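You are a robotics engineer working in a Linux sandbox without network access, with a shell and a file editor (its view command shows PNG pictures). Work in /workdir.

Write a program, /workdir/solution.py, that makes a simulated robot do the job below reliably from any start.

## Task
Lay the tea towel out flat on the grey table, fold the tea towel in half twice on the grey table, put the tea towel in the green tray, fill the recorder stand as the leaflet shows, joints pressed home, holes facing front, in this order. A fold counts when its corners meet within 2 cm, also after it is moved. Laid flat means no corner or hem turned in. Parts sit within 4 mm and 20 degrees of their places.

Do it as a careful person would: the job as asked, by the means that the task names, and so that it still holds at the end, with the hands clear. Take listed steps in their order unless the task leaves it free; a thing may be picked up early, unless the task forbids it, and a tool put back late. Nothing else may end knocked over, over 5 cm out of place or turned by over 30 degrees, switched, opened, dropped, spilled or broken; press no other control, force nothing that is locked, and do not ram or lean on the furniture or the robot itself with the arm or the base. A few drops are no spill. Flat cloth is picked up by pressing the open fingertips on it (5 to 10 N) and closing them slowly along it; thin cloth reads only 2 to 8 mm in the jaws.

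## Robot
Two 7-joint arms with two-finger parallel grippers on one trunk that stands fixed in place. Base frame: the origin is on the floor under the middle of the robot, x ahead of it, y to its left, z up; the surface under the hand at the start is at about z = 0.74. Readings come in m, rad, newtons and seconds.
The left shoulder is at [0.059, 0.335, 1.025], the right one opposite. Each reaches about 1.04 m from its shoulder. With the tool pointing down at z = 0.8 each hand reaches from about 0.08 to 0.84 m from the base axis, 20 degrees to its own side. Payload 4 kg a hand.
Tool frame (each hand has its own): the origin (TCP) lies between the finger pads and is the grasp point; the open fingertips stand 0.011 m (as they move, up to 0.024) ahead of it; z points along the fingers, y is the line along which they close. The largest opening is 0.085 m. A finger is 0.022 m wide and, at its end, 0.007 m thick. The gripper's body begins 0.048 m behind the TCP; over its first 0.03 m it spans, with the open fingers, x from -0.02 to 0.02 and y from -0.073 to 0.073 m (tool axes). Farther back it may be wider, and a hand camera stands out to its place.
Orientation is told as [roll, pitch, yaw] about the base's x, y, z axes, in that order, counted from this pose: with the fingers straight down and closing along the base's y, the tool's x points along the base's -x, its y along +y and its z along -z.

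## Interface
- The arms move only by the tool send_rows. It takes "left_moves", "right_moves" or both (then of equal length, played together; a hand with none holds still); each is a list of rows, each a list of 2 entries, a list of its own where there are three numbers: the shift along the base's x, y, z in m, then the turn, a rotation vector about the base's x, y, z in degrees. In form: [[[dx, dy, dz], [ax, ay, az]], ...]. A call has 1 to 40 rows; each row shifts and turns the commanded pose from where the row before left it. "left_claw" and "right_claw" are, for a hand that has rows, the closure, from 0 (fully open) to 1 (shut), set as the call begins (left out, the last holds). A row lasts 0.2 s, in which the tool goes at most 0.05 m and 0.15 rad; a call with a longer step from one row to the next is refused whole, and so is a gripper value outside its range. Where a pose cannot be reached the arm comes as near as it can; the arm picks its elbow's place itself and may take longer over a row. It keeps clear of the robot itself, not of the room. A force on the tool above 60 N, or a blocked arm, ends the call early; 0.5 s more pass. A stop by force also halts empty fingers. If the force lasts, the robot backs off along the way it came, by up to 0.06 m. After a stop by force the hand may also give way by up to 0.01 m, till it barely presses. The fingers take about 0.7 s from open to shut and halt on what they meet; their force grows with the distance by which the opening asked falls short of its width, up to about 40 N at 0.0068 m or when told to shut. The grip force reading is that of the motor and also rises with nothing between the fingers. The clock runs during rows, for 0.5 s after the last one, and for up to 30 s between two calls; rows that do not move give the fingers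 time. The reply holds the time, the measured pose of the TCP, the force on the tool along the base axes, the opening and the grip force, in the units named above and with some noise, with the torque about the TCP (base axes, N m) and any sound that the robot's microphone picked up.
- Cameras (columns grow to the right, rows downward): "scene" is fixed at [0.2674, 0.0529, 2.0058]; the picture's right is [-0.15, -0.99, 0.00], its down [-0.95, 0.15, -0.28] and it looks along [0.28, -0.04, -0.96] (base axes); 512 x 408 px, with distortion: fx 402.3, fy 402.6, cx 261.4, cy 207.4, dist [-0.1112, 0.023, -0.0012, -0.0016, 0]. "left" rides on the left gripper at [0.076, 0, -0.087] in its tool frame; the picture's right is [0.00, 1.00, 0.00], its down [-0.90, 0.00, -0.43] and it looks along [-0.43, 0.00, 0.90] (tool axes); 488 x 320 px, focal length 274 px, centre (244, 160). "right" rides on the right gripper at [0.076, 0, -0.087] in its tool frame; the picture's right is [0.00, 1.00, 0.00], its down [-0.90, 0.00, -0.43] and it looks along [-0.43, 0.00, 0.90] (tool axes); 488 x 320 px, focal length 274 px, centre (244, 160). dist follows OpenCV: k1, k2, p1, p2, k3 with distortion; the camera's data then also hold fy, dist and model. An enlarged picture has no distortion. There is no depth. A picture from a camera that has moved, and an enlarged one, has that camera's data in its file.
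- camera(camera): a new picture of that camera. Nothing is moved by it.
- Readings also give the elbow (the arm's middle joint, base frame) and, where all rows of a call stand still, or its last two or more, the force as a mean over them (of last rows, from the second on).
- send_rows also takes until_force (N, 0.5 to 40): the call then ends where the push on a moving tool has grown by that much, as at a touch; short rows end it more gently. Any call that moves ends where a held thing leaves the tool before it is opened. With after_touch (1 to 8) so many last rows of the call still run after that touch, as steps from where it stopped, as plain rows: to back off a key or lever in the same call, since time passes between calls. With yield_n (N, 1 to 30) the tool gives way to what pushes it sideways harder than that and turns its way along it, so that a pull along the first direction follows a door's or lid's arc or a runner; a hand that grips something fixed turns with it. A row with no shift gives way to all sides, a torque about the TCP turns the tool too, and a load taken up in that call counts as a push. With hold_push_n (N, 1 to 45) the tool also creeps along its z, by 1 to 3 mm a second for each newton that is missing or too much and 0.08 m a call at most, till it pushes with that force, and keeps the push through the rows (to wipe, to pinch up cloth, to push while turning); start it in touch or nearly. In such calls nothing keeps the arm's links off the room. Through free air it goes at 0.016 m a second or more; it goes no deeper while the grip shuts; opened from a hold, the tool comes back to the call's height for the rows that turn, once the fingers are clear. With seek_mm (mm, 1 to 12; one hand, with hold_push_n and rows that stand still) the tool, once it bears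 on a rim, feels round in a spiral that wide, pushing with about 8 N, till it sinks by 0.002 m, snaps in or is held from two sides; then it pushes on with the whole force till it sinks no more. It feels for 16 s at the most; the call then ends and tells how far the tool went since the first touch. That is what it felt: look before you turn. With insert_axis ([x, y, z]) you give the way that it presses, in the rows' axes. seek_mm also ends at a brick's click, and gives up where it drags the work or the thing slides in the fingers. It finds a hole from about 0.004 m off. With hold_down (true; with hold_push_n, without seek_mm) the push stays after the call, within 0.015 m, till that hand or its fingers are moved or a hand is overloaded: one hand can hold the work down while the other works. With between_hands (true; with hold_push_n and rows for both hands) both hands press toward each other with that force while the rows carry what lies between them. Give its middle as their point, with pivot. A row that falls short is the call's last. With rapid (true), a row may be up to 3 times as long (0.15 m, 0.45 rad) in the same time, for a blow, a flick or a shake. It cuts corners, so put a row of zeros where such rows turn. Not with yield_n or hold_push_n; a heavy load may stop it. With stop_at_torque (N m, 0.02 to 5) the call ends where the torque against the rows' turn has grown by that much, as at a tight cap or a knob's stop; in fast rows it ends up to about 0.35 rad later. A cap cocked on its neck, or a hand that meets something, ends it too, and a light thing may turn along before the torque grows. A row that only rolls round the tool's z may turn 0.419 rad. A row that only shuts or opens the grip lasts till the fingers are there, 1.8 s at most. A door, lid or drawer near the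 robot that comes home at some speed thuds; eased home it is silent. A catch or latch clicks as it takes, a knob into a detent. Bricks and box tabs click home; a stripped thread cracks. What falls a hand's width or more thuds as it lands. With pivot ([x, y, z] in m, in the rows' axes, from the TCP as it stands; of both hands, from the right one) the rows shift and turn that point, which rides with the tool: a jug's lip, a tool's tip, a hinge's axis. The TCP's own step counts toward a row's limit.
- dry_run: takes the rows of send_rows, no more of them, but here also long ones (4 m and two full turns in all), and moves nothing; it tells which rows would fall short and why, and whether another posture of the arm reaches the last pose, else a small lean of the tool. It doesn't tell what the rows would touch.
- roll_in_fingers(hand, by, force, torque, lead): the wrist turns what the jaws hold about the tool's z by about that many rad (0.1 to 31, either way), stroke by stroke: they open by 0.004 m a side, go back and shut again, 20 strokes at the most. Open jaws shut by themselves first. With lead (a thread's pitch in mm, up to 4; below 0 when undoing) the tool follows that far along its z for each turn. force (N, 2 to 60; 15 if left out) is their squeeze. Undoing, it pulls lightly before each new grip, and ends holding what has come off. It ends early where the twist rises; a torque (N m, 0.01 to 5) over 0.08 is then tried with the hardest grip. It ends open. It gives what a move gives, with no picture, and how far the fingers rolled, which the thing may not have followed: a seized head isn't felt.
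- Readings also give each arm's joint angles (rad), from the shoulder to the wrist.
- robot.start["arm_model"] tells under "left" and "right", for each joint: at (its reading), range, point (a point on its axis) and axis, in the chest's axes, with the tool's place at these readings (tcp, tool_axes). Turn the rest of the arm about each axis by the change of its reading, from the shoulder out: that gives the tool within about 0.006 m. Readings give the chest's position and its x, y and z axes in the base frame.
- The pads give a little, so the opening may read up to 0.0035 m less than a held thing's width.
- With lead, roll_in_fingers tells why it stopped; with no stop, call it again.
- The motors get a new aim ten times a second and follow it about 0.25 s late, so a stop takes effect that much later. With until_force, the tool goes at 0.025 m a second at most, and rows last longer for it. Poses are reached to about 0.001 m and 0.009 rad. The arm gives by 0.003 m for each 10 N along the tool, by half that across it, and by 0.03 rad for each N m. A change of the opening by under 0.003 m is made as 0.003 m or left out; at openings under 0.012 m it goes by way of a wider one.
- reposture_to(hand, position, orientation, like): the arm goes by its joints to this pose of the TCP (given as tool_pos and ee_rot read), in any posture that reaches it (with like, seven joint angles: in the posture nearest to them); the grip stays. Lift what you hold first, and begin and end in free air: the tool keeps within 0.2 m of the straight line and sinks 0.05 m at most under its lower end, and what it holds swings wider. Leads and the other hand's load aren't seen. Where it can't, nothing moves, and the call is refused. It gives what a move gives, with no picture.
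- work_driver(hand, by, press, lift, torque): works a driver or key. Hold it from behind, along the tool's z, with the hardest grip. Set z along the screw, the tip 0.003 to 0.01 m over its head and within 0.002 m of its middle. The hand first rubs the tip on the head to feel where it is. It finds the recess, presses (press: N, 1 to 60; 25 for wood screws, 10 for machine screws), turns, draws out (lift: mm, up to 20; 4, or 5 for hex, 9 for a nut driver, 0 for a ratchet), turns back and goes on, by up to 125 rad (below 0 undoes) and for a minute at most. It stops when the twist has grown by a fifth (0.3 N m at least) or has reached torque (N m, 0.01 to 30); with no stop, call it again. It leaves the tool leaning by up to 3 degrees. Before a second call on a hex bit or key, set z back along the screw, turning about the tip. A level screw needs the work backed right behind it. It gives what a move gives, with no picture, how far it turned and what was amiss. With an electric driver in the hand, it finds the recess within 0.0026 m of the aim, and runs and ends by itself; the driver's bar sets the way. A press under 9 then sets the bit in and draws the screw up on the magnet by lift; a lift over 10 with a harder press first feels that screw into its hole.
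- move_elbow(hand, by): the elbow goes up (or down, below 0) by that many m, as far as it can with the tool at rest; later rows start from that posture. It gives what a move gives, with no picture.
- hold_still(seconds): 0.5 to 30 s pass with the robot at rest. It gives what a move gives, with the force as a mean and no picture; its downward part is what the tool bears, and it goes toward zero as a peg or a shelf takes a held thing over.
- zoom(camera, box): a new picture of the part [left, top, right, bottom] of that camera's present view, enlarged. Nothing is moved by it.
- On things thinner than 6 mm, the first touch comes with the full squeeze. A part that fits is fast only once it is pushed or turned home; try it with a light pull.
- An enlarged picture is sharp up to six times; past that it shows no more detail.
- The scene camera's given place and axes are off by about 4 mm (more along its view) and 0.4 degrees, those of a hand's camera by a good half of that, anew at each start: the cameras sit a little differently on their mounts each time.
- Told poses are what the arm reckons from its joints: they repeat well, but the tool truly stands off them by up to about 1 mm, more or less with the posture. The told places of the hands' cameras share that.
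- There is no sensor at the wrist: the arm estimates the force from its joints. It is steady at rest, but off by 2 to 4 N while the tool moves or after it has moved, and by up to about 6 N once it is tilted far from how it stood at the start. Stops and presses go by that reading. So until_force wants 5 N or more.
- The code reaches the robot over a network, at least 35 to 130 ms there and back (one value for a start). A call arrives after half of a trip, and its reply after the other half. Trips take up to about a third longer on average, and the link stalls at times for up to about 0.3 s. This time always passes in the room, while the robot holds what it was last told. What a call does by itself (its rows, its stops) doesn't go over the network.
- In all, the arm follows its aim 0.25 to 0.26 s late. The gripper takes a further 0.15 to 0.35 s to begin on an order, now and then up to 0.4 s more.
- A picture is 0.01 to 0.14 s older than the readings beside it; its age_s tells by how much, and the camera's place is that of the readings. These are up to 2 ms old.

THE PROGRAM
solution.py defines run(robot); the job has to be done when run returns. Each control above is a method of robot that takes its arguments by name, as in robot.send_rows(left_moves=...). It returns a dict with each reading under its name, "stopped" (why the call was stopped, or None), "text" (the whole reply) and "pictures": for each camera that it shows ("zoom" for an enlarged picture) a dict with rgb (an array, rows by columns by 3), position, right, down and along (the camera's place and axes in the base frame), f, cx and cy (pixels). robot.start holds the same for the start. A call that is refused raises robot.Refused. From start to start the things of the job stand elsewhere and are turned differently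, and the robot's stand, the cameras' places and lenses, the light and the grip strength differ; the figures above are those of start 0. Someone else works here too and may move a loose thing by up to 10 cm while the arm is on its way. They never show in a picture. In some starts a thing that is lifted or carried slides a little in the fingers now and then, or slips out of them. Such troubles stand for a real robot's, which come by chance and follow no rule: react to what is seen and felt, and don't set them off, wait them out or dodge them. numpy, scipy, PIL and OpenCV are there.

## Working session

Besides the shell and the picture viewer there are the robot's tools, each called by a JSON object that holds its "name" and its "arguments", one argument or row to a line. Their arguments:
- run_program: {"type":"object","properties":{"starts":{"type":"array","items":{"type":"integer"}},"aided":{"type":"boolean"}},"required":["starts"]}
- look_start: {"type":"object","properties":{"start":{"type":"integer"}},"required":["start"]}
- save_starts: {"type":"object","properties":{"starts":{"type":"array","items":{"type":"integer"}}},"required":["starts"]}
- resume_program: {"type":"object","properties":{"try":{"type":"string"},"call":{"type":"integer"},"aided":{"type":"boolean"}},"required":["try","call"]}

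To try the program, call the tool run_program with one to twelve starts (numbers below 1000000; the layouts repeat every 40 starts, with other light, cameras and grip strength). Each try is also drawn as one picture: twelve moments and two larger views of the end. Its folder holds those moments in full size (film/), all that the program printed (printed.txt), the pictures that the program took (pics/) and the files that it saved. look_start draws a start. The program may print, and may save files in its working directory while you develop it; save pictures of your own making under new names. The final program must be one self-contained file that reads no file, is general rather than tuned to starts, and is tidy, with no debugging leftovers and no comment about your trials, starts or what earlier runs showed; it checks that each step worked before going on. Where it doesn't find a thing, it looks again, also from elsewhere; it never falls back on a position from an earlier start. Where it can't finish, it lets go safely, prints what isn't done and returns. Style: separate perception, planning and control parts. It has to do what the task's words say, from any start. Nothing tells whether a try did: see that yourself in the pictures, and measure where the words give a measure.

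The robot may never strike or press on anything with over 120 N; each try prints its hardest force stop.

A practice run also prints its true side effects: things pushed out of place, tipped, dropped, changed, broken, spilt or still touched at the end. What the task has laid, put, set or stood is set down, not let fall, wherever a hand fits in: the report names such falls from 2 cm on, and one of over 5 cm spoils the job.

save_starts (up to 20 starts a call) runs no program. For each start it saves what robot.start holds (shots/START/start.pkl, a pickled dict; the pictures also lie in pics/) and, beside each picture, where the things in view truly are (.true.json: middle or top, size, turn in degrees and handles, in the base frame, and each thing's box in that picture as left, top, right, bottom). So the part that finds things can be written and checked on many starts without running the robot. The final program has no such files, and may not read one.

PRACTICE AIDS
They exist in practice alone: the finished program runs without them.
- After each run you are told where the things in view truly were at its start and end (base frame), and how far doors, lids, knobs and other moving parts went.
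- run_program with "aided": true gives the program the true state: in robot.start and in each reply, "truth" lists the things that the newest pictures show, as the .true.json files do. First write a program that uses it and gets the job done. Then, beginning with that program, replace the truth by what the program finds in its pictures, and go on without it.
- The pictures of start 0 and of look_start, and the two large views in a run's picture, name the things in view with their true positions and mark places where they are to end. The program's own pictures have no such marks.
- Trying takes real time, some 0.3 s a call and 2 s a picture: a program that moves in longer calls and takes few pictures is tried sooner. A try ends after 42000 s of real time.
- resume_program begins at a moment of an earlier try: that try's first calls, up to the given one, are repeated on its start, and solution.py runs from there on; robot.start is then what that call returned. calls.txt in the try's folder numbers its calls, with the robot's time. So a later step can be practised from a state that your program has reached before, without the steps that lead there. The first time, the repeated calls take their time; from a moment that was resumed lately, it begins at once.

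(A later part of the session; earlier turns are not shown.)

```bash
cd /workdir && cat src/80_towel.py
```

```text
STANDBY = Pose([0.42, -0.37, 1.1], 180)
LIGHT_PRESS, PRESS, FIRM_PRESS, HARD_PRESS = 6, 8, 11, 16
EVENLY = dict.fromkeys(HANDS, np.zeros(2))


class TowelJob(Worker):
    """Lays the towel out, folds it twice and puts it in the tray."""

    def __init__(self, arms, scene):
        super().__init__(arms, scene)
        self.lane = towel_lane(scene)
        self.ledge = ledge(scene.table, self.lane)
        self.place = self.lane.world([0.27, -0.08])

    def run(self):
        """Returns what is left undone."""
        home, undone = self.scene.tray, []
        try:
            self.slide_tray(tray_berth(self.scene.table))
            self.fold_into_tray()
        except Trouble as trouble:
            undone.append(f'the towel does not lie folded in the tray ({trouble})')
        try:
            self.let_go()
            self.slide_tray(home)
        except Trouble as trouble:
            undone.append(f'the tray is not back in its place ({trouble})')
        return undone

    def fold_into_tray(self, tries=4):
        for attempt in range(1, tries + 1):
            try:
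                if attempt > 1:
                    self.let_go()
                    self.shake_out()
                self.fold_once(self.square_up(self.spread()))
                return self.stow(self.fold_again())
            except Trouble as trouble:
                log('TROUBLE', trouble)  # DBG
                if attempt == tries:
                    raise

    def withdraw_right(self):
        left, right = (self.arms.pose(hand) for hand in HANDS)
        if left.p[1] - right.p[1] < ELBOW_ROOM:
            self.travel('left', beside(left, right))
        if not self.arms.arrived({'right': STANDBY}):
            self.travel('right', STANDBY)

    def see(self, size=0.6, distance=0.52):
        """Looks at the towel from above, and again where it is if the picture does not show all of it."""
        self.withdraw_right()
        elsewhere, in_part = [self.scene.table.world([-0.05, y]) for y in (0.05, 0.3, -0.15)], False
        for _ in range(6):
            target = at_height(self.place - 0.1 * size * self.lane.axes[0], CLOTH_Z)
            above = self.look('left', target, 180, 0, distance, size)
            towel = above and Towel([above], Frame(self.place, self.lane.angle))
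            if towel and towel.area > 0.01:
                self.place = towel.centre
                if in_part or above.shows(above.pixels(at_height(self.place + 1.04 * (towel.outline - self.place), CLOTH_Z))).all():
                    self.tell(towel)  # DBG
                    return towel
                in_part = True
            elif elsewhere:
                self.place = elsewhere.pop(0)
            size, distance = 0.6, 0.54
        raise Trouble('the towel was not found')

    def tell(self, towel):  # DBG
        s, T = towel.sheet(), self.arms.truth.get('tea towel'); log('SEE area', towel.area, 'sides', s.sides, 'fault', s.fault, 'skew', abs(s.skew))  # DBG
        if T: C = np.array(T['own_corners']); log('TRUE open', T['lies_open'], 'top', T['top_z'], '03 12 01 23 02 13', [int(1000 * length(C[i] - C[j])) for i, j in ((0, 3), (1, 2), (0, 1), (2, 3), (0, 2), (1, 3))])  # DBG
  # DBG
    def see_from_aside(self, towel):
        pose, target, turn = self.arms.pose('left'), at_height(towel.centre, CLOTH_Z), turned([1, 0, 0], -16)
        aside = Pose.of(target + turn @ (pose.p - target), turn @ pose.axes)
        if in_reach('left', aside):
            self.arms.go({'left': aside})
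            towel.aside = self.arms.close_up('left', target, 0.5)

    def slide_tray(self, goal):
        """Slides the tray by its rim, first across the table and then along it, or back the same way."""
        self.withdraw_right()
        table = self.scene.table
        for _ in range(4):
            tray = self.see_tray()
            if length(tray.origin - goal.origin) < 0.015 and abs(tray.angle - goal.angle) < 6:
                return
            inner, outer = sorted((table.local(frame.origin) for frame in (tray, goal)), key=lambda place: place[1])
            poses = tray_slide([tray, Frame(table.world([inner[0], outer[1]]), table.angle), goal])
            self.travel('left', poses[0].backed(0.05), but='tray', opening=0.03)
            if not self.arms.move({'left': poses[0]}, until_force=10):
                self.arms.stay(['left'], opening=0)
                if self.arms.gap('left') > 0.0008:
                    self.arms.move(*({'left': pose} for pose in poses[1:]), step=0.02)
                self.arms.stay(['left'], opening=0.02)
            self.lift_off(['left'])
        raise Trouble('the tray did not slide')

    def see_tray(self):
        for place, distance in ((self.scene.tray.origin, 0.48), (self.scene.table.world([-0.08, 0.38]), 0.58)):
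            picture = self.look('left', at_height(place, TABLE_Z), 180, 0, distance)
            tray = picture and find_tray([picture], self.scene.table)
            log('tray', tray, self.arms.truth.get('green tray', {}).get('centre'))  # DBG
            if tray:
                self.scene.tray = tray
                return tray
        raise Trouble('the tray was not found')

    def lift_off(self, hands, by=0.06):
        self.arms.move({hand: self.arms.pose(hand).backed(by) for hand in hands}, step=0.02)

    def press(self, poses, opening, force):
        """Brings the fingertips down on the cloth and presses."""
        poses = {hand: pose.backed(finger_reach(opening) - finger_reach(0)) for hand, pose in poses.items()}
        above = {hand: pose.backed(0.08) for hand, pose in poses.items()}
        left, right = above.get('left', REST['left']), above.get('right', STANDBY)
        self.travel('left', beside(left, right), opening=opening)
        if 'right' in poses:
            self.travel('right', right, hand_balls(opening), opening=opening)
        self.arms.move(above, poses, step=0.025)
        if not self.arms.arrived(poses, 0.03):
            raise Trouble('a hand did not get down to the towel')
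        self.arms.stay(poses, 3, hold_push_n=force)

    def work_jaws(self, toward, start, end, force):
        """Closes or opens pressing jaws slowly. The finger on the side that `toward` points to, if any, stays in its place."""
        openings = np.linspace(start, end, int(abs(end - start) / 0.012) + 2)
        for before, opening in zip(openings, openings[1:]):
            rows = {hand: [[[*(way * (before - opening) / 4), 0], [0, 0, 0]]] * 2 for hand, way in toward.items()}
            self.arms.send(rows, opening=opening, hold_push_n=force)

    def drag(self, legs, opening=DRAG_OPENING, force=LIGHT_PRESS):
        """Presses the fingertips on the cloth, slides it through the legs and lifts the hands off."""
        if legs is None:
            raise Trouble('the towel cannot be slid from where it lies')
        self.press(legs[0], opening, force)
        sunk = {hand: self.arms.pose(hand).p - pose.p for hand, pose in legs[0].items()}
        self.arms.move(*({hand: leg[hand].shifted(sunk[hand]) for hand in leg} for leg in legs[1:]), step=0.01, rest=1,
                       hold_push_n=force)
        self.lift_off(legs[0])
        self.place = np.mean([pose.p[:2] for pose in legs[-1].values()], 0)

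    def carry(self, legs, step):
        """Takes hanging cloth through the legs; if it slips from one hand, the other still lays it down."""
        try:
            self.arms.go(*legs, step=step)
        except Trouble as trouble:
            log('TROUBLE carrying', trouble)  # DBG
            apart = [sum(length(self.arms.pose(hand).p - pose.p) for hand, pose in leg.items()) for leg in legs]
            self.arms.go(*legs[int(np.argmin(apart)):], step=step)

    def let_go(self):
        """Lowers whatever hangs from the hands onto the lane, opens them and lifts them off."""
        poses = {hand: self.arms.pose(hand) for hand in HANDS if self.arms.gap(hand) < 0.015}
        if any(self.arms.gap(hand) > 0.0008 and pose.p[2] > TOUCH_Z + 0.06 for hand, pose in poses.items()):
            shift = at_height(self.lane.world([0.25, 0]), TOUCH_Z + 0.03) - np.mean([pose.p for pose in poses.values()], 0)
            self.arms.move({hand: pose.shifted(shift) for hand, pose in poses.items()}, step=0.025)
        self.arms.stay(HANDS, opening=0.04)
        low = [hand for hand in HANDS if self.arms.pose(hand).p[2] < TOUCH_Z + 0.05]
        if low:
            self.lift_off(low)

    def shake_out(self):
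        """Lets the towel hang from a single corner, so that its folds fall open, and lays it down."""
        self.lay_out(any_corner(self.see(), self.scene.obstacles('tray')), 1)

    def spread(self):
        """Straightens a short hem, lays the towel out by it and smooths it, until it lies flat; returns it as seen then."""
        lane, line, facing, last = self.lane, hem_line(self.lane), 1, None
        for _ in range(15):
            towel = self.see()
            if towel.is_flat():
                return towel.sheet()
            self.see_from_aside(towel)
            obstacles, hem = self.scene.obstacles(), best_hem(towel, lane, 0 if last == 'smoothed' else facing)
            if hem is None:
                break
            facing, x, askew = hem.facing, lane.local(hem.frame.origin)[0], wrap(hem.frame.angle - lane.angle)
            if last == 'laid':
                to = HEM_MARGIN + TOWEL_SIZE[0] * (facing > 0)
            else:
                to = np.clip(x + 0.03, 0.28, line) if facing > 0 else np.clip(x - 0.03, HEM_MARGIN, 0.1)
            grips, legs = hem.grips(obstacles), hem.straightening(Frame(lane.world([to, 0]), lane.angle), obstacles)
            log('HEM', facing, last, 'x', round(x, 2), round(askew), [(round(c.inward), round(c.sharp, 2), round(c.free, 2)) for c in map(hem.corners.get, HANDS)], grips and grips['left'].laid_yaw, bool(legs), 'off', [int(1000 * np.linalg.norm(np.array(self.arms.truth['tea towel']['own_corners'])[:, :2] - c.tip, axis=1).min()) for c in map(hem.corners.get, HANDS) if self.arms.truth])  # DBG
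            if last == 'straightened':
                if grips is None:
                    break
                self.lay_out(grips, facing)
                last = 'laid'
            elif legs and -50 < askew < 100 and facing * (x - to) < 0.06:
                self.drag(legs, 0)
                self.place, last = lane.world([to - 0.17 * facing, 0]), 'smoothed' if last == 'laid' else 'straightened'
            else:
                goal = lane.world([to - facing * length(hem.frame.origin - towel.centre), 0])
                self.drag(dragging(towel.centre, goal, -np.clip(askew, -100, 100), obstacles))
                last = None
        raise Trouble('the towel does not lie flat')

    def lay_out(self, grips, facing):
        """Pinches the towel's tips, lifts it until it hangs free, lays it along the lane and lets the tips out again."""
        lane, hands = self.lane, list(grips)
        self.press({hand: grip.pose for hand, grip in grips.items()}, PINCH_OPENING, PRESS)
        self.work_jaws({hand: heading(grip.inward) for hand, grip in grips.items()}, PINCH_OPENING, 0, PRESS)
        self.lift_off(hands, 0.05)
        tips = [self.arms.pose(hand).backed(-FINGERTIP).p[:2] for hand in hands]
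        legs = laying(grips, length(tips[0] - tips[-1]), facing, lane)
        self.carry(legs[:3], 0.025)
        self.arms.stay(hands, 3)
        self.spy()  # DBG
        self.carry(legs[3:], 0.025)
        self.arms.stay(hands, 3, hold_push_n=LIGHT_PRESS)
        self.work_jaws({hand: heading(lane.angle + grip.laid_inward) for hand, grip in grips.items()}, 0, PINCH_OPENING, LIGHT_PRESS)
        self.lift_off(hands)
        self.place = lane.world([0.2, 0])

    def square_up(self, sheet):
        """Pulls the weave square, for the corners of a skewed towel cannot meet."""
        for _ in range(3):
            legs = squaring(sheet, self.scene.obstacles())
            if abs(sheet.skew) > 0.006 and legs:
                self.drag(legs, 0, FIRM_PRESS)
                sheet = self.see().sheet()
        return sheet

    def fold_once(self, sheet):
        """Lifts the towel's middle line so that the halves hang together, and lays it down; the right hand keeps its grip."""
        legs = self.take_crease(sheet)
        self.lift_off(HANDS, 0.02)
        self.carry(legs[1:7], 0.02)
        self.arms.stay(HANDS, 3)
        self.carry(legs[7:], 0.015)
        self.arms.stay(['left'], opening=0.04)
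        self.lift_off(['left'])

    def take_crease(self, sheet):
        """Pinches a ridge at both ends of the middle line, again if one is amiss; returns the legs of the fold."""
        for _ in range(3):
            legs = folding(sheet, self.lane, self.scene.obstacles())
            self.press(legs[0], CREASE_OPENING, HARD_PRESS)
            self.work_jaws(EVENLY, CREASE_OPENING, 0.012, HARD_PRESS)
            self.lift_off(HANDS, 0.008)
            self.arms.stay(HANDS, 2, opening=0)
            for hand in HANDS: self.peek(hand)  # DBG
            if all(0.001 < self.arms.gap(hand) < 0.0045 for hand in HANDS):
                return legs
            self.arms.stay(HANDS, 5, opening=0.01, hold_push_n=FIRM_PRESS)
            self.work_jaws(EVENLY, 0.01, CREASE_OPENING + 0.006, FIRM_PRESS)
            self.lift_off(HANDS)
            sheet = self.see().sheet()
        raise Trouble('the middle of the towel could not be pinched')

    def peek(self, hand, size=.12): self.arms.close_up(hand, self.arms.pose(hand).backed(-.015).p, size)  # DBG
  # DBG
    def turn_half(self):
        """Slides the halved towel round till one end juts out over the table's edge; returns it as seen then."""
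        right = self.arms.pose('right')
        tip = right.backed(-FINGERTIP).p
        holder = right.shifted(at_height(0.006 * self.lane.axes[0], TABLE_Z + TOUCHING + 0.003 - tip[2]))
        half = Frame(Frame(tip[:2], self.lane.angle).world([0.024, -CREASE_INSET['right']] + HALF_SIZE * [-0.5, 0.5]), self.lane.angle)
        goal = Frame(self.ledge.world(HALF_SIZE[::-1] * [0.5, -0.5] - [OVERHANG, 0]), self.ledge.angle - 90)
        legs = turning(half, goal, holder, self.scene.obstacles())
        self.arms.move({'right': holder}, step=0.01)
        self.arms.move({'left': legs[0]['left'].backed(0.06)}, opening=DRAG_OPENING)
        self.arms.move({'left': legs[0]['left'].backed(finger_reach(DRAG_OPENING) - finger_reach(0))}, step=0.025)
        self.arms.stay(['left'], 3, hold_push_n=PRESS)
        sunk = self.arms.pose('left').p - legs[0]['left'].p
        self.arms.move(*({**leg, 'left': leg['left'].shifted(sunk)} for leg in legs[1:]), step=0.01, rest=1)
        self.lift_off(['left'])
        picture = self.look('left', at_height(goal.origin, CLOTH_Z), 270, 15, 0.42, 0.36)
        return Towel([picture], Frame(goal.origin, self.lane.angle)).sheet()

    def scoop(self, sheet, depth):
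        """Takes the corners that jut out over the table's edge by their faces; returns the frame of the left side there."""
        far, near = self.ledge.local(sheet.corners[:2])
        edge = Frame(self.ledge.world([0, np.interp(0, *zip(near, far))]), self.ledge.angle)
        lifting, shutting = scooping(edge, depth)
        self.arms.go({'left': side_pose('left', edge, (0.1, 0.04, 0.2))}, {'left': lifting[0]}, opening=SCOOP_OPENING)
        self.arms.move(*({'left': pose} for pose in lifting[1:3]), step=0.01); self.peek('left')  # DBG
        self.arms.move(*({'left': pose} for pose in lifting[3:]), step=0.008); self.peek('left')  # DBG
        for opening, pose in shutting.items():
            self.arms.move({'left': pose}, step=0.003, opening=opening)
        self.peek('left')  # DBG
        return Frame(edge.origin, self.ledge.angle + bearing(far - near))

    def fold_again(self):
        """Turns one end of the halved towel over onto the other, holding it at both sides; returns the towel as seen then."""
        sheet = self.turn_half()
        log('HALF', sheet.corners, 'CALLS', self.arms.calls)  # DBG
        edge = self.scoop(sheet, 0.012)
        tips = {hand: edge.local(self.arms.pose(hand).backed(-finger_reach(0)).p) for hand in HANDS}
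        far_left, near_left, _, far_right = edge.local(sheet.corners)[:, 0]
        legs = flipping(edge, tips, {'left': far_left - 0.007 - (tips['left'][0] - near_left),
                                     'right': far_right - 0.005 - CREASE_INSET['right']})
        for i in (0, 2, 4): self.arms.move(*legs[i:i + 2], step=0.015); self.spy(); log(np.degrees(self.arms.now['right_joint angles']).round())  # DBG
        for hand in HANDS: self.peek(hand, .2)  # DBG
        parted = {hand: pose.shifted(-0.006 * SIDE[hand] * pose.axes[:, 1]) for hand, pose in legs[-1].items()}
        self.arms.move(parted, opening=0.016, rest=2)
        self.arms.move({hand: pose.shifted(0.025 * SIDE[hand] * edge.axes[1]) for hand, pose in parted.items()}, step=0.006)
        self.lift_off(HANDS, 0.08)
        self.arms.move({hand: Pose(self.arms.pose(hand).p, 180 + 90 * SIDE[hand]) for hand in HANDS})
        self.place = edge.world([0.2, -0.1])
        return self.see_folded(QUARTER_SIZE)

    def see_folded(self, size):
        """The towel's outline, which is too large for the size if the corners do not meet."""
        sheet = self.see(size.max() + 0.14, 0.48).sheet()
        if not sheet.measures(size, 0.02, 0.015):
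            raise Trouble('the corners do not meet')
        return sheet

    def stow(self, sheet):
        """Slides the four corners out over the table's edge, lifts the towel by them and lays it in the tray."""
        tray, middle = self.see_tray(), sheet.frame
        goal = self.ledge.world(QUARTER_SIZE[::-1] * [0.5, -0.5] - [OVERHANG, 0])
        self.drag(dragging(middle.origin, goal, self.ledge.angle + 90 - middle.angle, self.scene.obstacles()))
        sheet = self.see(0.34, 0.48).sheet()
        log('QUARTER', self.ledge.local(sheet.corners), 'CALLS', self.arms.calls)  # DBG
        self.scoop(sheet, 0.02)
        legs = [{'left': pose} for pose in stowing(self.arms.pose('left'), tray)]
        for a, b in ((0, 2), (2, 4), (4, 5), (5, 7)): self.carry(legs[a:b], 0.015); self.spy()  # DBG
        self.arms.stay(['left'], opening=0.04)
        self.lift_off(['left'])
        self.place = tray.origin
        corners = self.see_folded(QUARTER_SIZE).corners
        if box_distance(*self.see_tray().local(corners).T, TRAY_SIZE).max() > 0:
            raise Trouble('the towel hangs over the rim')

    def spy(self):  # DBG
        arms = self.arms; r = arms.robot; c = r.camera(camera='scene')['pictures']['scene']; arms.calls += 1  # DBG
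        d = np.mean([arms.pose(h).p for h in HANDS if arms.gap(h) < .014 or h == 'left'], 0); d[2] = (d[2] + .74) / 2; h = d[2] - .62; d = d - c['position']  # DBG
        u, v = np.array([c['cx'], c['cy']]) + c['f'] * np.array([d @ c['right'], d @ c['down']]) / (d @ c['along']); h *= c['f'] / (d @ c['along']); H, W = c['rgb'].shape[:2]  # DBG
        with contextlib.suppress(Exception): arms.keep('scene', r.zoom(camera='scene', box=[int(np.clip(a, 0, m)) for a, m in zip((u - 1.3 * h, v - h, u + 1.3 * h, v + h), (W, H, W, H))]))  # DBG
```

```bash
cd /workdir && cat src/70_arms.py src/75_survey.py src/30_towel.py; cat dev/x4.py dev/b.sh dev/xr.py | head -150
```

```text
# ============================================================================
# Control
# ============================================================================

STILL = [[0, 0, 0], [0, 0, 0]]


class Arms:
    """Moves the hands through poses and takes their pictures."""

    def __init__(self, robot):
        self.robot, self.now = robot, robot.start
        self.mount = {hand: np.zeros(6) for hand in HANDS}
        self.grey = {hand: None for hand in HANDS}
        self.samples = {hand: [] for hand in HANDS}
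        self.chains = {hand: Chain(robot.start['arm_model'][hand], robot.start['chest position']) for hand in HANDS}
        self.walls = room_blocks(Frame(np.array([1.0, 0.12]), 0))
        self.heard = ''
        self.calls = 0  # DBG

    def pose(self, hand):
        axes = Rotation.from_euler('xyz', self.now[hand + '_ee_rot']).as_matrix() @ DOWN_AXES
        pose = Pose.of(self.now[hand + '_tool_pos'], axes)
        roll = np.degrees(self.now[hand + '_joint angles'][6])
        return Pose.of(pose.p, axes, middle_yaw(hand, pose) - SIDE[hand] * roll)

    def gap(self, hand):
        return self.now[hand + '_finger_gap']

    def force(self, hand):
        return np.array(self.now[hand + '_ft_force'])

    def rows(self, legs, step):
        """Rows that take the hands together through legs, each a dict of poses by hand."""
        at = {hand: self.pose(hand) for hand in legs[0]}
        rows = {hand: [] for hand in at}
        for leg in legs:
            count = int(max(max(length(leg[h].p - at[h].p) / step, at[h].turn_to(leg[h]) / 8) for h in at)) + 1
            for hand in at:
                way = [at[hand].toward(leg[hand], t) for t in np.linspace(0, 1, count + 1)]
                rows[hand] += [[(b.p - a.p).tolist(), Rotation.from_matrix(b.axes @ a.axes.T).as_rotvec(degrees=True).tolist()]
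                               for a, b in zip(way, way[1:])]
            at = leg
        return rows

    def send(self, rows, opening=None, **options):
        for first in range(0, len(next(iter(rows.values()))), 40):
            moves = {hand + '_moves': own[first:first + 40] for hand, own in rows.items()}
            claws = {hand + '_claw': float(np.clip(1 - opening / WIDEST, 0, 1)) for hand in rows if opening is not None}
            self.now = self.robot.send_rows(**moves, **claws, **options)
            self.heard += str(self.now.get('heard') or '')
            self.calls += 1; self.truth = {**getattr(self, 'truth', {}), **{t['name']: t for t in self.now.get('truth') or []}}  # DBG
            log(f"   #{self.calls} t{self.now['time_s']:.0f}", *[f"{h[0]}{self.pose(h)} F{self.now[h + '_ft_force']} g{self.gap(h)} e{np.round(self.now[h + '_elbow'], 2).tolist()}" for h in rows], *options.values(), self.now.get('heard', ''), (self.now['stopped'] or '').split(':')[-1][:50], *[l for l in self.now['text'].splitlines() if 'leant' in l or 'first touch' in l])  # DBG
            if getattr(self, 'watch', 0): log('      C', *[(np.array(t['own_corners']) * 1000 - [0, 0, 740]).round().astype(int).tolist() + [t['top_z']] for t in self.now.get('truth') or [] if t['name'] == 'tea towel'])  # DBG
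            if self.now['stopped']:
                break
        return self.now['stopped']

    def move(self, *legs, step=0.045, rest=0, **options):
        """Moves through the legs; returns why the move was stopped, if it was."""
        return self.send({hand: rows + [STILL] * rest for hand, rows in self.rows(legs, step).items()}, **options)

    def arrived(self, leg, within=0.006):
        return all(length(self.pose(hand).p - pose.p) < within and self.pose(hand).turn_to(pose) < 600 * within
                   for hand, pose in leg.items())

    def go(self, *legs, step=0.045, **options):
        """A move through free air that has to arrive; an elbow that swings aside is raised on the way."""
        rows, raised = self.rows(legs, step), False
        while any(rows.values()):
            safe = {hand: self.chains[hand].safe_rows(self.now[hand + '_joint angles'], own, self.walls)
                    for hand, own in rows.items()}
            hand = min(safe, key=safe.get)
            count = max(safe[hand], raised)
            if count and self.send({hand: own[:count] for hand, own in rows.items()}, **options):
                raise Trouble(self.now['stopped'])
            rows = {hand: own[count:] for hand, own in rows.items()}
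            if rows[hand]:
                self.raise_elbow(hand)
                raised = True
        if not self.arrived(legs[-1]):
            if not self.arrived(legs[-1], 0.03) or self.move(legs[-1], step=step) or not self.arrived(legs[-1]):
                log('SHORT', legs[-1], [l for l in self.now['text'].splitlines() if 'short' in l])  # DBG
                raise Trouble('a hand did not get where it was sent')

    def raise_elbow(self, hand):
        pose = dict(position=self.now[hand + '_tool_pos'], orientation=self.now[hand + '_ee_rot'])
        with contextlib.suppress(self.robot.Refused):
            for angles in self.chains[hand].untwisting(self.now[hand + '_joint angles']):
                self.calls += 1; t0 = self.now['time_s']; q0 = self.now[hand + '_joint angles']  # DBG
                self.now = self.robot.reposture_to(hand=hand, like=angles.tolist(), **pose)
                log('   elbow', hand, q0[2], angles[2], np.abs(angles - self.now[hand + '_joint angles']).max(), 'dev', length(self.chains[hand].joints((angles + q0) / 2)[0][7] - self.chains[hand].joints(angles)[0][7]), self.now['time_s'] - t0)  # DBG

    def stay(self, hands, rows=1, **options):
        return self.send({hand: [STILL] * rows for hand in hands}, **options)

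    def tune(self, hand, pictures):
        """Learns from these pictures and earlier ones how a camera sits and how it shows grey."""
        self.samples[hand] = self.samples[hand][:5] + pictures
        self.mount[hand] = mount_error(self.samples[hand])
        self.grey[hand] = table_grey(self.samples[hand][:5])

    def tuned(self, hand, data):
        return Picture(data, self.mount[hand], self.grey[hand])

    def picture(self, hand):
        reply = self.robot.camera(camera=hand)
        self.keep(hand, reply)  # DBG
        return self.tuned(hand, reply['pictures'][hand])

    def close_up(self, hand, target, size):
        """An enlarged picture that shows at least `size` about the target."""
        seen = (self.pose(hand).local(target) - CAMERA_IN_TOOL) @ turned([0, -1, 0], CAMERA_TILT)
        half = PICTURE_SIZE / 2 * np.clip(FOCAL * size / seen[2] / PICTURE_SIZE[1], 1 / 6, 1)
        middle = np.clip(PICTURE_SIZE / 2 + FOCAL * np.array([seen[1], -seen[0]]) / seen[2], half, PICTURE_SIZE - half)
        reply = self.robot.zoom(camera=hand, box=[round(value) for value in (*(middle - half), *(middle + half))])
        self.keep(hand, reply)  # DBG
        return self.tuned(hand, reply['pictures']['zoom'])

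    def keep(self, hand, reply):  # DBG
        self.calls += 1; self.truth = {**getattr(self, 'truth', {}), **{t['name']: t for t in reply.get('truth') or []}}  # DBG
        KEEP.append(dict(next(iter(reply['pictures'].values())), hand=hand, call=self.calls, truth=self.truth, mount=self.mount.get(hand), grey=self.grey.get(hand), poses={h: (self.pose(h).p, self.pose(h).yaw, self.pose(h).lean, self.gap(h)) for h in HANDS}))  # DBG


SURVEY_VIEWS = [((0.6, 0.33), 80, 20, 0.48), ((0.6, 0.1), 280, 25, 0.5), ((0.68, 0.28), 180, 0, 0.5),
                ((0.45, 0.28), 180, 0, 0.5)]
SECOND_VIEWS = [((0.62, 0.4), 180, 0, 0.58), ((0.7, 0.16), 180, -8, 0.56), ((0.42, 0.2), 180, 0, 0.58)]
REST = {hand: Pose([0.45, 0.4 * SIDE[hand], 1.13], 180 + 90 * SIDE[hand]) for hand in HANDS}


def look_round(arms, views):
    """Pictures by both hands; each view is given for the left hand, and the right one mirrors it."""
    pictures = {hand: [] for hand in HANDS}
    for (x, y), yaw, tilt, distance in views:
        arms.go({hand: eye([x, y * SIDE[hand], TABLE_Z], 180 + (yaw - 180) * SIDE[hand], tilt, distance) for hand in HANDS})
        for hand in HANDS:
            pictures[hand].append(arms.picture(hand))
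    return pictures


def survey(arms):
    """Tunes the hand cameras and finds the table and the large things on it."""
    for hand in HANDS:
        arms.raise_elbow(hand)
    arms.go({hand: arms.pose(hand).at_z(1.1) for hand in HANDS}, opening=WIDEST)
    pictures = []
    for hand, own in look_round(arms, SURVEY_VIEWS).items():
        arms.tune(hand, own + [Picture(arms.robot.start['pictures'][hand])])
        pictures += [arms.tuned(hand, picture.data) for picture in own]
    for again in (True, False):
        table = find_table(pictures)
        things = [table and find(pictures, table) for find in (find_tray, find_leaflet, find_stand, find_board)]
        log('survey', table, things)  # DBG
        if None not in things:
            arms.walls = room_blocks(table)
            return Scene(table, *things), pictures
        if again:
            pictures = sum(look_round(arms, SECOND_VIEWS).values(), [])
    raise Trouble('the table, tray, leaflet, stand or board was not found')


class Worker:
    """What the two jobs share: getting a hand about the table and looking at things."""

    def __init__(self, arms, scene):
        self.arms, self.scene = arms, scene

    def obstacles(self, hand, but=None):
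        return self.scene.obstacles(but) + [OtherHand(self.arms.pose(OTHER[hand]))]

    def travel(self, hand, goal, balls=None, but=None, **options):
        balls = hand_balls(WIDEST) if balls is None else balls
        way = route(hand, self.arms.pose(hand), goal, balls, self.obstacles(hand, but))
        if way is None:
            raise Trouble('there is no clear way for the hand')
        self.arms.go(*({hand: pose} for pose in way), **options)

    def look(self, hand, target, yaw, tilt, distance, size=None, screens=()):
        """A picture of the target by an empty hand, enlarged to a thing's size if that is given."""
        pose = viewpoint(hand, target, yaw, tilt, distance, self.obstacles(hand), screens)
        if pose is None:
            return None
        self.travel(hand, pose, opening=WIDEST)
        return self.arms.picture(hand) if size is None else self.arms.close_up(hand, target, size)


TOWEL_SIZE = np.array([0.39, 0.292])
HALF_SIZE = TOWEL_SIZE * [0.5, 1]
QUARTER_SIZE = TOWEL_SIZE[::-1] / 2
STRIPES = 7
STRIPE_FROM_HEM = 0.03
STRIPE_WIDTH = 0.009
CLOTH_Z = TABLE_Z + 0.002


@dataclass(eq=False)
class Corner:
    """A tip of the towel's outline; `sharp` and `free` tell how like a flat corner it is, close to it and farther in."""
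    tip: np.ndarray
    inward: float
    sharp: float
    free: float
    height: float


@dataclass(eq=False)
class Sheet:
    """Four straight sides fitted to the towel's outline; `fault` is how far the outline strays from them."""
    corners: np.ndarray
    fault: float

    @property
    def middles(self):
        """The middles of the far, left, near and right side."""
        return (self.corners + np.roll(self.corners, 1, 0)) / 2

    @property
    def frame(self):
        """The middle, with its y axis through the middles of the left and right side."""
        _, left, _, right = self.middles
        return Frame((left + right) / 2, bearing(left - right) - 90)

    @property
    def size(self):
        far, left, near, right = self.middles
        return np.array([length(far - near), length(left - right)])

    @property
    def sides(self):
        return np.linalg.norm(self.corners - np.roll(self.corners, 1, 0), axis=1)

    @property
    def skew(self):
        """How much longer the diagonal from the far left corner is than the other one."""
        return length(self.corners[0] - self.corners[2]) - length(self.corners[1] - self.corners[3])

    def measures(self, size, less, more):
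        """Whether it is a clean oblong whose sides fall short of a size, or exceed it, by no more than given."""
        over = np.sort(self.sides) - np.sort(np.tile(size, 2))
        return -less < over.min() and over.max() < more and self.fault < 0.8 * less


class Towel:
    """The towel as a picture from above shows it; a second picture gives the heights of its tips."""

    def __init__(self, pictures, frame, aside=None, z=CLOTH_Z, step=0.001):
        self.above, self.aside = pictures[0], aside
        self.grid = Grid(frame, (0.7, 0.7), step)
        self.yellow = mosaic(pictures, self.grid, 'yellow', z)
        cloth = cv2.morphologyEx((self.yellow > 0.5).astype(np.uint8), cv2.MORPH_OPEN, self.grid.disc(0.003))
        joined = cv2.morphologyEx(cloth, cv2.MORPH_CLOSE, self.grid.disc(0.024))
        labels, count = ndimage.label(joined)
        sizes = ndimage.sum(joined, labels, range(count + 1))
        self.mask = ndimage.binary_fill_holes((labels == np.argmax(sizes)) & (joined > 0))
        self.area = self.mask.sum() * step ** 2
        if self.area > 0.005:
            self.yellow *= cv2.dilate(self.mask.astype(np.uint8), self.grid.disc(0.007))
            line = max(cv2.findContours(self.mask.astype(np.uint8), cv2.RETR_EXTERNAL, cv2.CHAIN_APPROX_NONE)[0], key=len)
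            self.outline = self.grid.world(line[:, 0, ::-1])
            self.centre = self.grid.world(ndimage.center_of_mass(self.mask))

    def sheet(self):
        frame = self.grid.frame
        frame = Frame(self.centre, frame.angle + wrap(cv2.minAreaRect(self.outline.astype(np.float32))[2] - frame.angle, 45))
        points, lines = frame.local(self.outline), []
        scaled = points / np.abs(points).max(0)
        for angle in range(0, 360, 90):
            out, along = heading(angle), heading(angle + 90)
            side = points[scaled @ out > 1.1 * np.abs(scaled @ along)]
            slope, offset = np.polyfit(side @ along, side @ out, 1) if len(side) > 5 else (0, 0)
            lines.append([*(out - slope * along), -offset])
        crossings = np.cross(lines, np.roll(lines, -1, 0))
        corners = frame.world(crossings[:, :2] / crossings[:, 2:])
        rim = np.concatenate([np.linspace(a, b, 200) for a, b in zip(corners, np.roll(corners, 1, 0))])
        apart = np.linalg.norm(rim[:, None] - self.outline, axis=2)
        return Sheet(corners, float(max(apart.min(0).max(), apart.min(1).max())))

    def is_flat(self):
        return self.area > 0.96 * TOWEL_SIZE.prod() and self.sheet().measures(TOWEL_SIZE, 0.012, 0.012)

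    def corner_match(self, frame, turn, reach):
        """How like a flat corner with its first stripe the cloth looks, up to `reach` from the tip; 1 at best.

        The frame points inward from the tip; `turn` is 1 where a short hem ends, going anticlockwise, and -1 where it begins.
        """
        steps = np.arange(-0.011, reach, 0.002)
        along, across = np.meshgrid(steps, steps, indexing='ij')
        inside = (along > 0) & (across > 0)
        off_stripe = np.abs(across - STRIPE_FROM_HEM) - STRIPE_WIDTH / 2
        yellow = self.grid.read(self.yellow, Frame(frame.origin, frame.angle - 45 * turn).world(np.stack([along, turn * across], -1)))
        near_tip = along + across < 0.024
        faults = [1 - yellow[inside & (off_stripe > 0.001)].mean(), 1 - yellow[inside & near_tip].mean(),
                  yellow[inside & (off_stripe < -0.001)].mean(), yellow[across < 0].mean(), yellow[along < 0].mean()]
        return 1 - float(np.dot(faults, [1, 0.5, 0.5, 1, 1]))

    def raised(self, place):
        """The point on the line of sight through a place at which both pictures show the same cloth."""
        if self.aside is None:
            return at_height(place, CLOTH_Z)
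        patch = at_height(Grid(Frame(place, 0), (0.024, 0.024), 0.001).points, CLOTH_Z)
        first, pixels = self.above.sample(self.above.like('yellow'), patch)[0], self.above.pixels(patch)

        def misfit(z):
            second, seen = self.aside.sample(self.aside.like('yellow'), self.above.on_plane(pixels, z))
            return np.abs(first - second).mean() if seen.all() else 1.0

        return self.above.on_plane(self.above.pixels(at_height(place, CLOTH_Z)), min(np.arange(0, 0.05, 0.002) + TABLE_Z, key=misfit))

    def corner(self, tip, inward, turn):
        frame, sharp = max((polished(Frame(tip, inward + more), lambda f: self.corner_match(f, turn, 0.04), 0.003, 6)
                            for more in (-12, 12)), key=lambda result: result[1])
        if length(frame.origin - tip) > 0.012:
            frame = Frame(tip, inward)
            sharp = self.corner_match(frame, turn, 0.04)
        point = self.raised(frame.world([0.005, 0]))
        return Corner(point[:2] - 0.005 * heading(frame.angle), frame.angle, sharp, self.corner_match(frame, turn, 0.062),
                      point[2] - TABLE_Z)

    def tips(self):
        """The outline's pointed places, as their number in it and their inward direction."""
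        line, span = self.outline, int(0.014 / self.grid.step)
        back, ahead = unit(np.roll(line, span, 0) - line), unit(np.roll(line, -span, 0) - line)
        bend = np.degrees(np.arctan2(ahead[:, 0] * back[:, 1] - ahead[:, 1] * back[:, 0], -(back * ahead).sum(1)))
        bend = ndimage.gaussian_filter1d(bend, 2, mode='wrap')
        peaks = np.flatnonzero((bend == ndimage.maximum_filter1d(bend, 2 * span, mode='wrap')) & (bend > 30))
        return [(i, bearing(ahead[i] - back[i]) + 90) for i in peaks]

    def stripe_ends(self):
        """1 at each place of the outline where a stripe runs out, and below 0 where one runs along it."""
        along = unit(np.roll(self.outline, -6, 0) - np.roll(self.outline, 6, 0))
        white = self.grid.read(self.yellow, self.outline + 0.004 * along[:, ::-1] * [-1, 1]) < 0.5
        marks = np.zeros(len(white))
        for run, in ndimage.find_objects(ndimage.label(white)[0]):
            size = (run.stop - run.start) * self.grid.step
            marks[(run.start + run.stop) // 2] = float(size > 0.003) if size < 0.022 else -size / 0.04
        return marks

    def corners(self):
        """Each tip taken as either end of a short hem, by its number in the outline and that end."""
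        return {(i, turn): self.corner(self.outline[i], inward, turn) for i, inward in self.tips() for turn in (-1, 1)}

    def hems(self):
        """Pairs of tips, anticlockwise, each with a merit for how like the ends of a short hem they are."""
        corners, marks, pairs = self.corners(), self.stripe_ends(), []
        for i, j in itertools.permutations({i for i, _ in corners}, 2):
            first, last = corners[i, -1], corners[j, 1]
            between = np.arange(i, i + (j - i) % len(marks)) % len(marks)
            way, chord = cv2.arcLength(self.outline[between][::5].astype(np.float32), False), length(first.tip - last.tip)
            if 0.15 < chord < 0.32:
                merit = first.sharp + last.sharp - 0.2 * abs(marks[between].sum() - STRIPES) - 10 * max(0, way - 0.31)
                pairs.append((merit, first, last))
        return pairs

def test(robot):
    arms,job=resumed(robot); arms.watch=1; job.place=np.array([.49,.18]); tray=job.scene.tray
    job.drag(dragging(job.place, tray.world([0, -0.29]), -90, job.scene.obstacles()))
    sheet=job.see_folded(QUARTER_SIZE); log('CALLS',arms.calls)
    C=Frame(sheet.middles[1], bearing(sheet.corners[0]-sheet.corners[1])); w=.05
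    P=lambda y,z,w=w,lean=50,F=C,x=0: {'left':side_pose('left',F,(x,y,z),lean=lean,opening=w)}
    job.travel('left',P(.014,.08)['left'],opening=w)
    arms.move(P(.014,.0045),P(.002,.0045),step=.012); z=.0045
    for x,y in ((.02,-.004),(-.02,-.011),(.02,-.018),(-.02,-.025),(.005,-.029)): arms.move(P(y,z,x=x),step=.008); job.peek('left')
    for o in (.035,.02,.01,0): arms.move(P(y,z+.002,o,x=x),step=.003,opening=o); o<.03 and job.peek('left')
    for y,z,l in ((-.27,.08,20),(-.2,.125,0),(-.1,.13,0),(-.03,.11,10),(.05,.03,20),(.055,.02,20)): arms.move(P(y,z,0,l,tray),step=.012); job.peek('left',.25)
    arms.move(P(y,z,.025,l,tray),opening=.025,step=.004); arms.move(P(y+.02,z,.025,l,tray),step=.006)
    job.lift_off(['left']); job.place=tray.origin; job.see_folded(QUARTER_SIZE)
#!/bin/bash
cd /workdir; cat dev/xr.py dev/$1.py > /tmp/x.py; python dev/build.py dev /tmp/x.py; python -m py_compile solution.py


def resumed(robot,run=None):
    import glob
    run=sorted(glob.glob('/workdir/runs/*_'+os.path.basename(os.getcwd()).split('_')[1]+'/state.pkl'))[-1]
    arms=Arms(robot); arms.mount,arms.grey,fr=pickle.load(open(run,'rb'))
    scene=Scene(*[Frame(*f) for f in fr]); arms.walls=room_blocks(scene.table); job=TowelJob(arms,scene); job.home=scene.tray; scene.tray=Frame(scene.table.world([-.155,.4725]),scene.table.angle) if int(run.split("/")[3][:3])<77 else tray_berth(scene.table)
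    return arms,job
def run(robot):
    try: test(robot)
    except Exception:
        import traceback; log(traceback.format_exc())
    finally: pickle.dump(KEEP,open('views.pkl','wb'))
```

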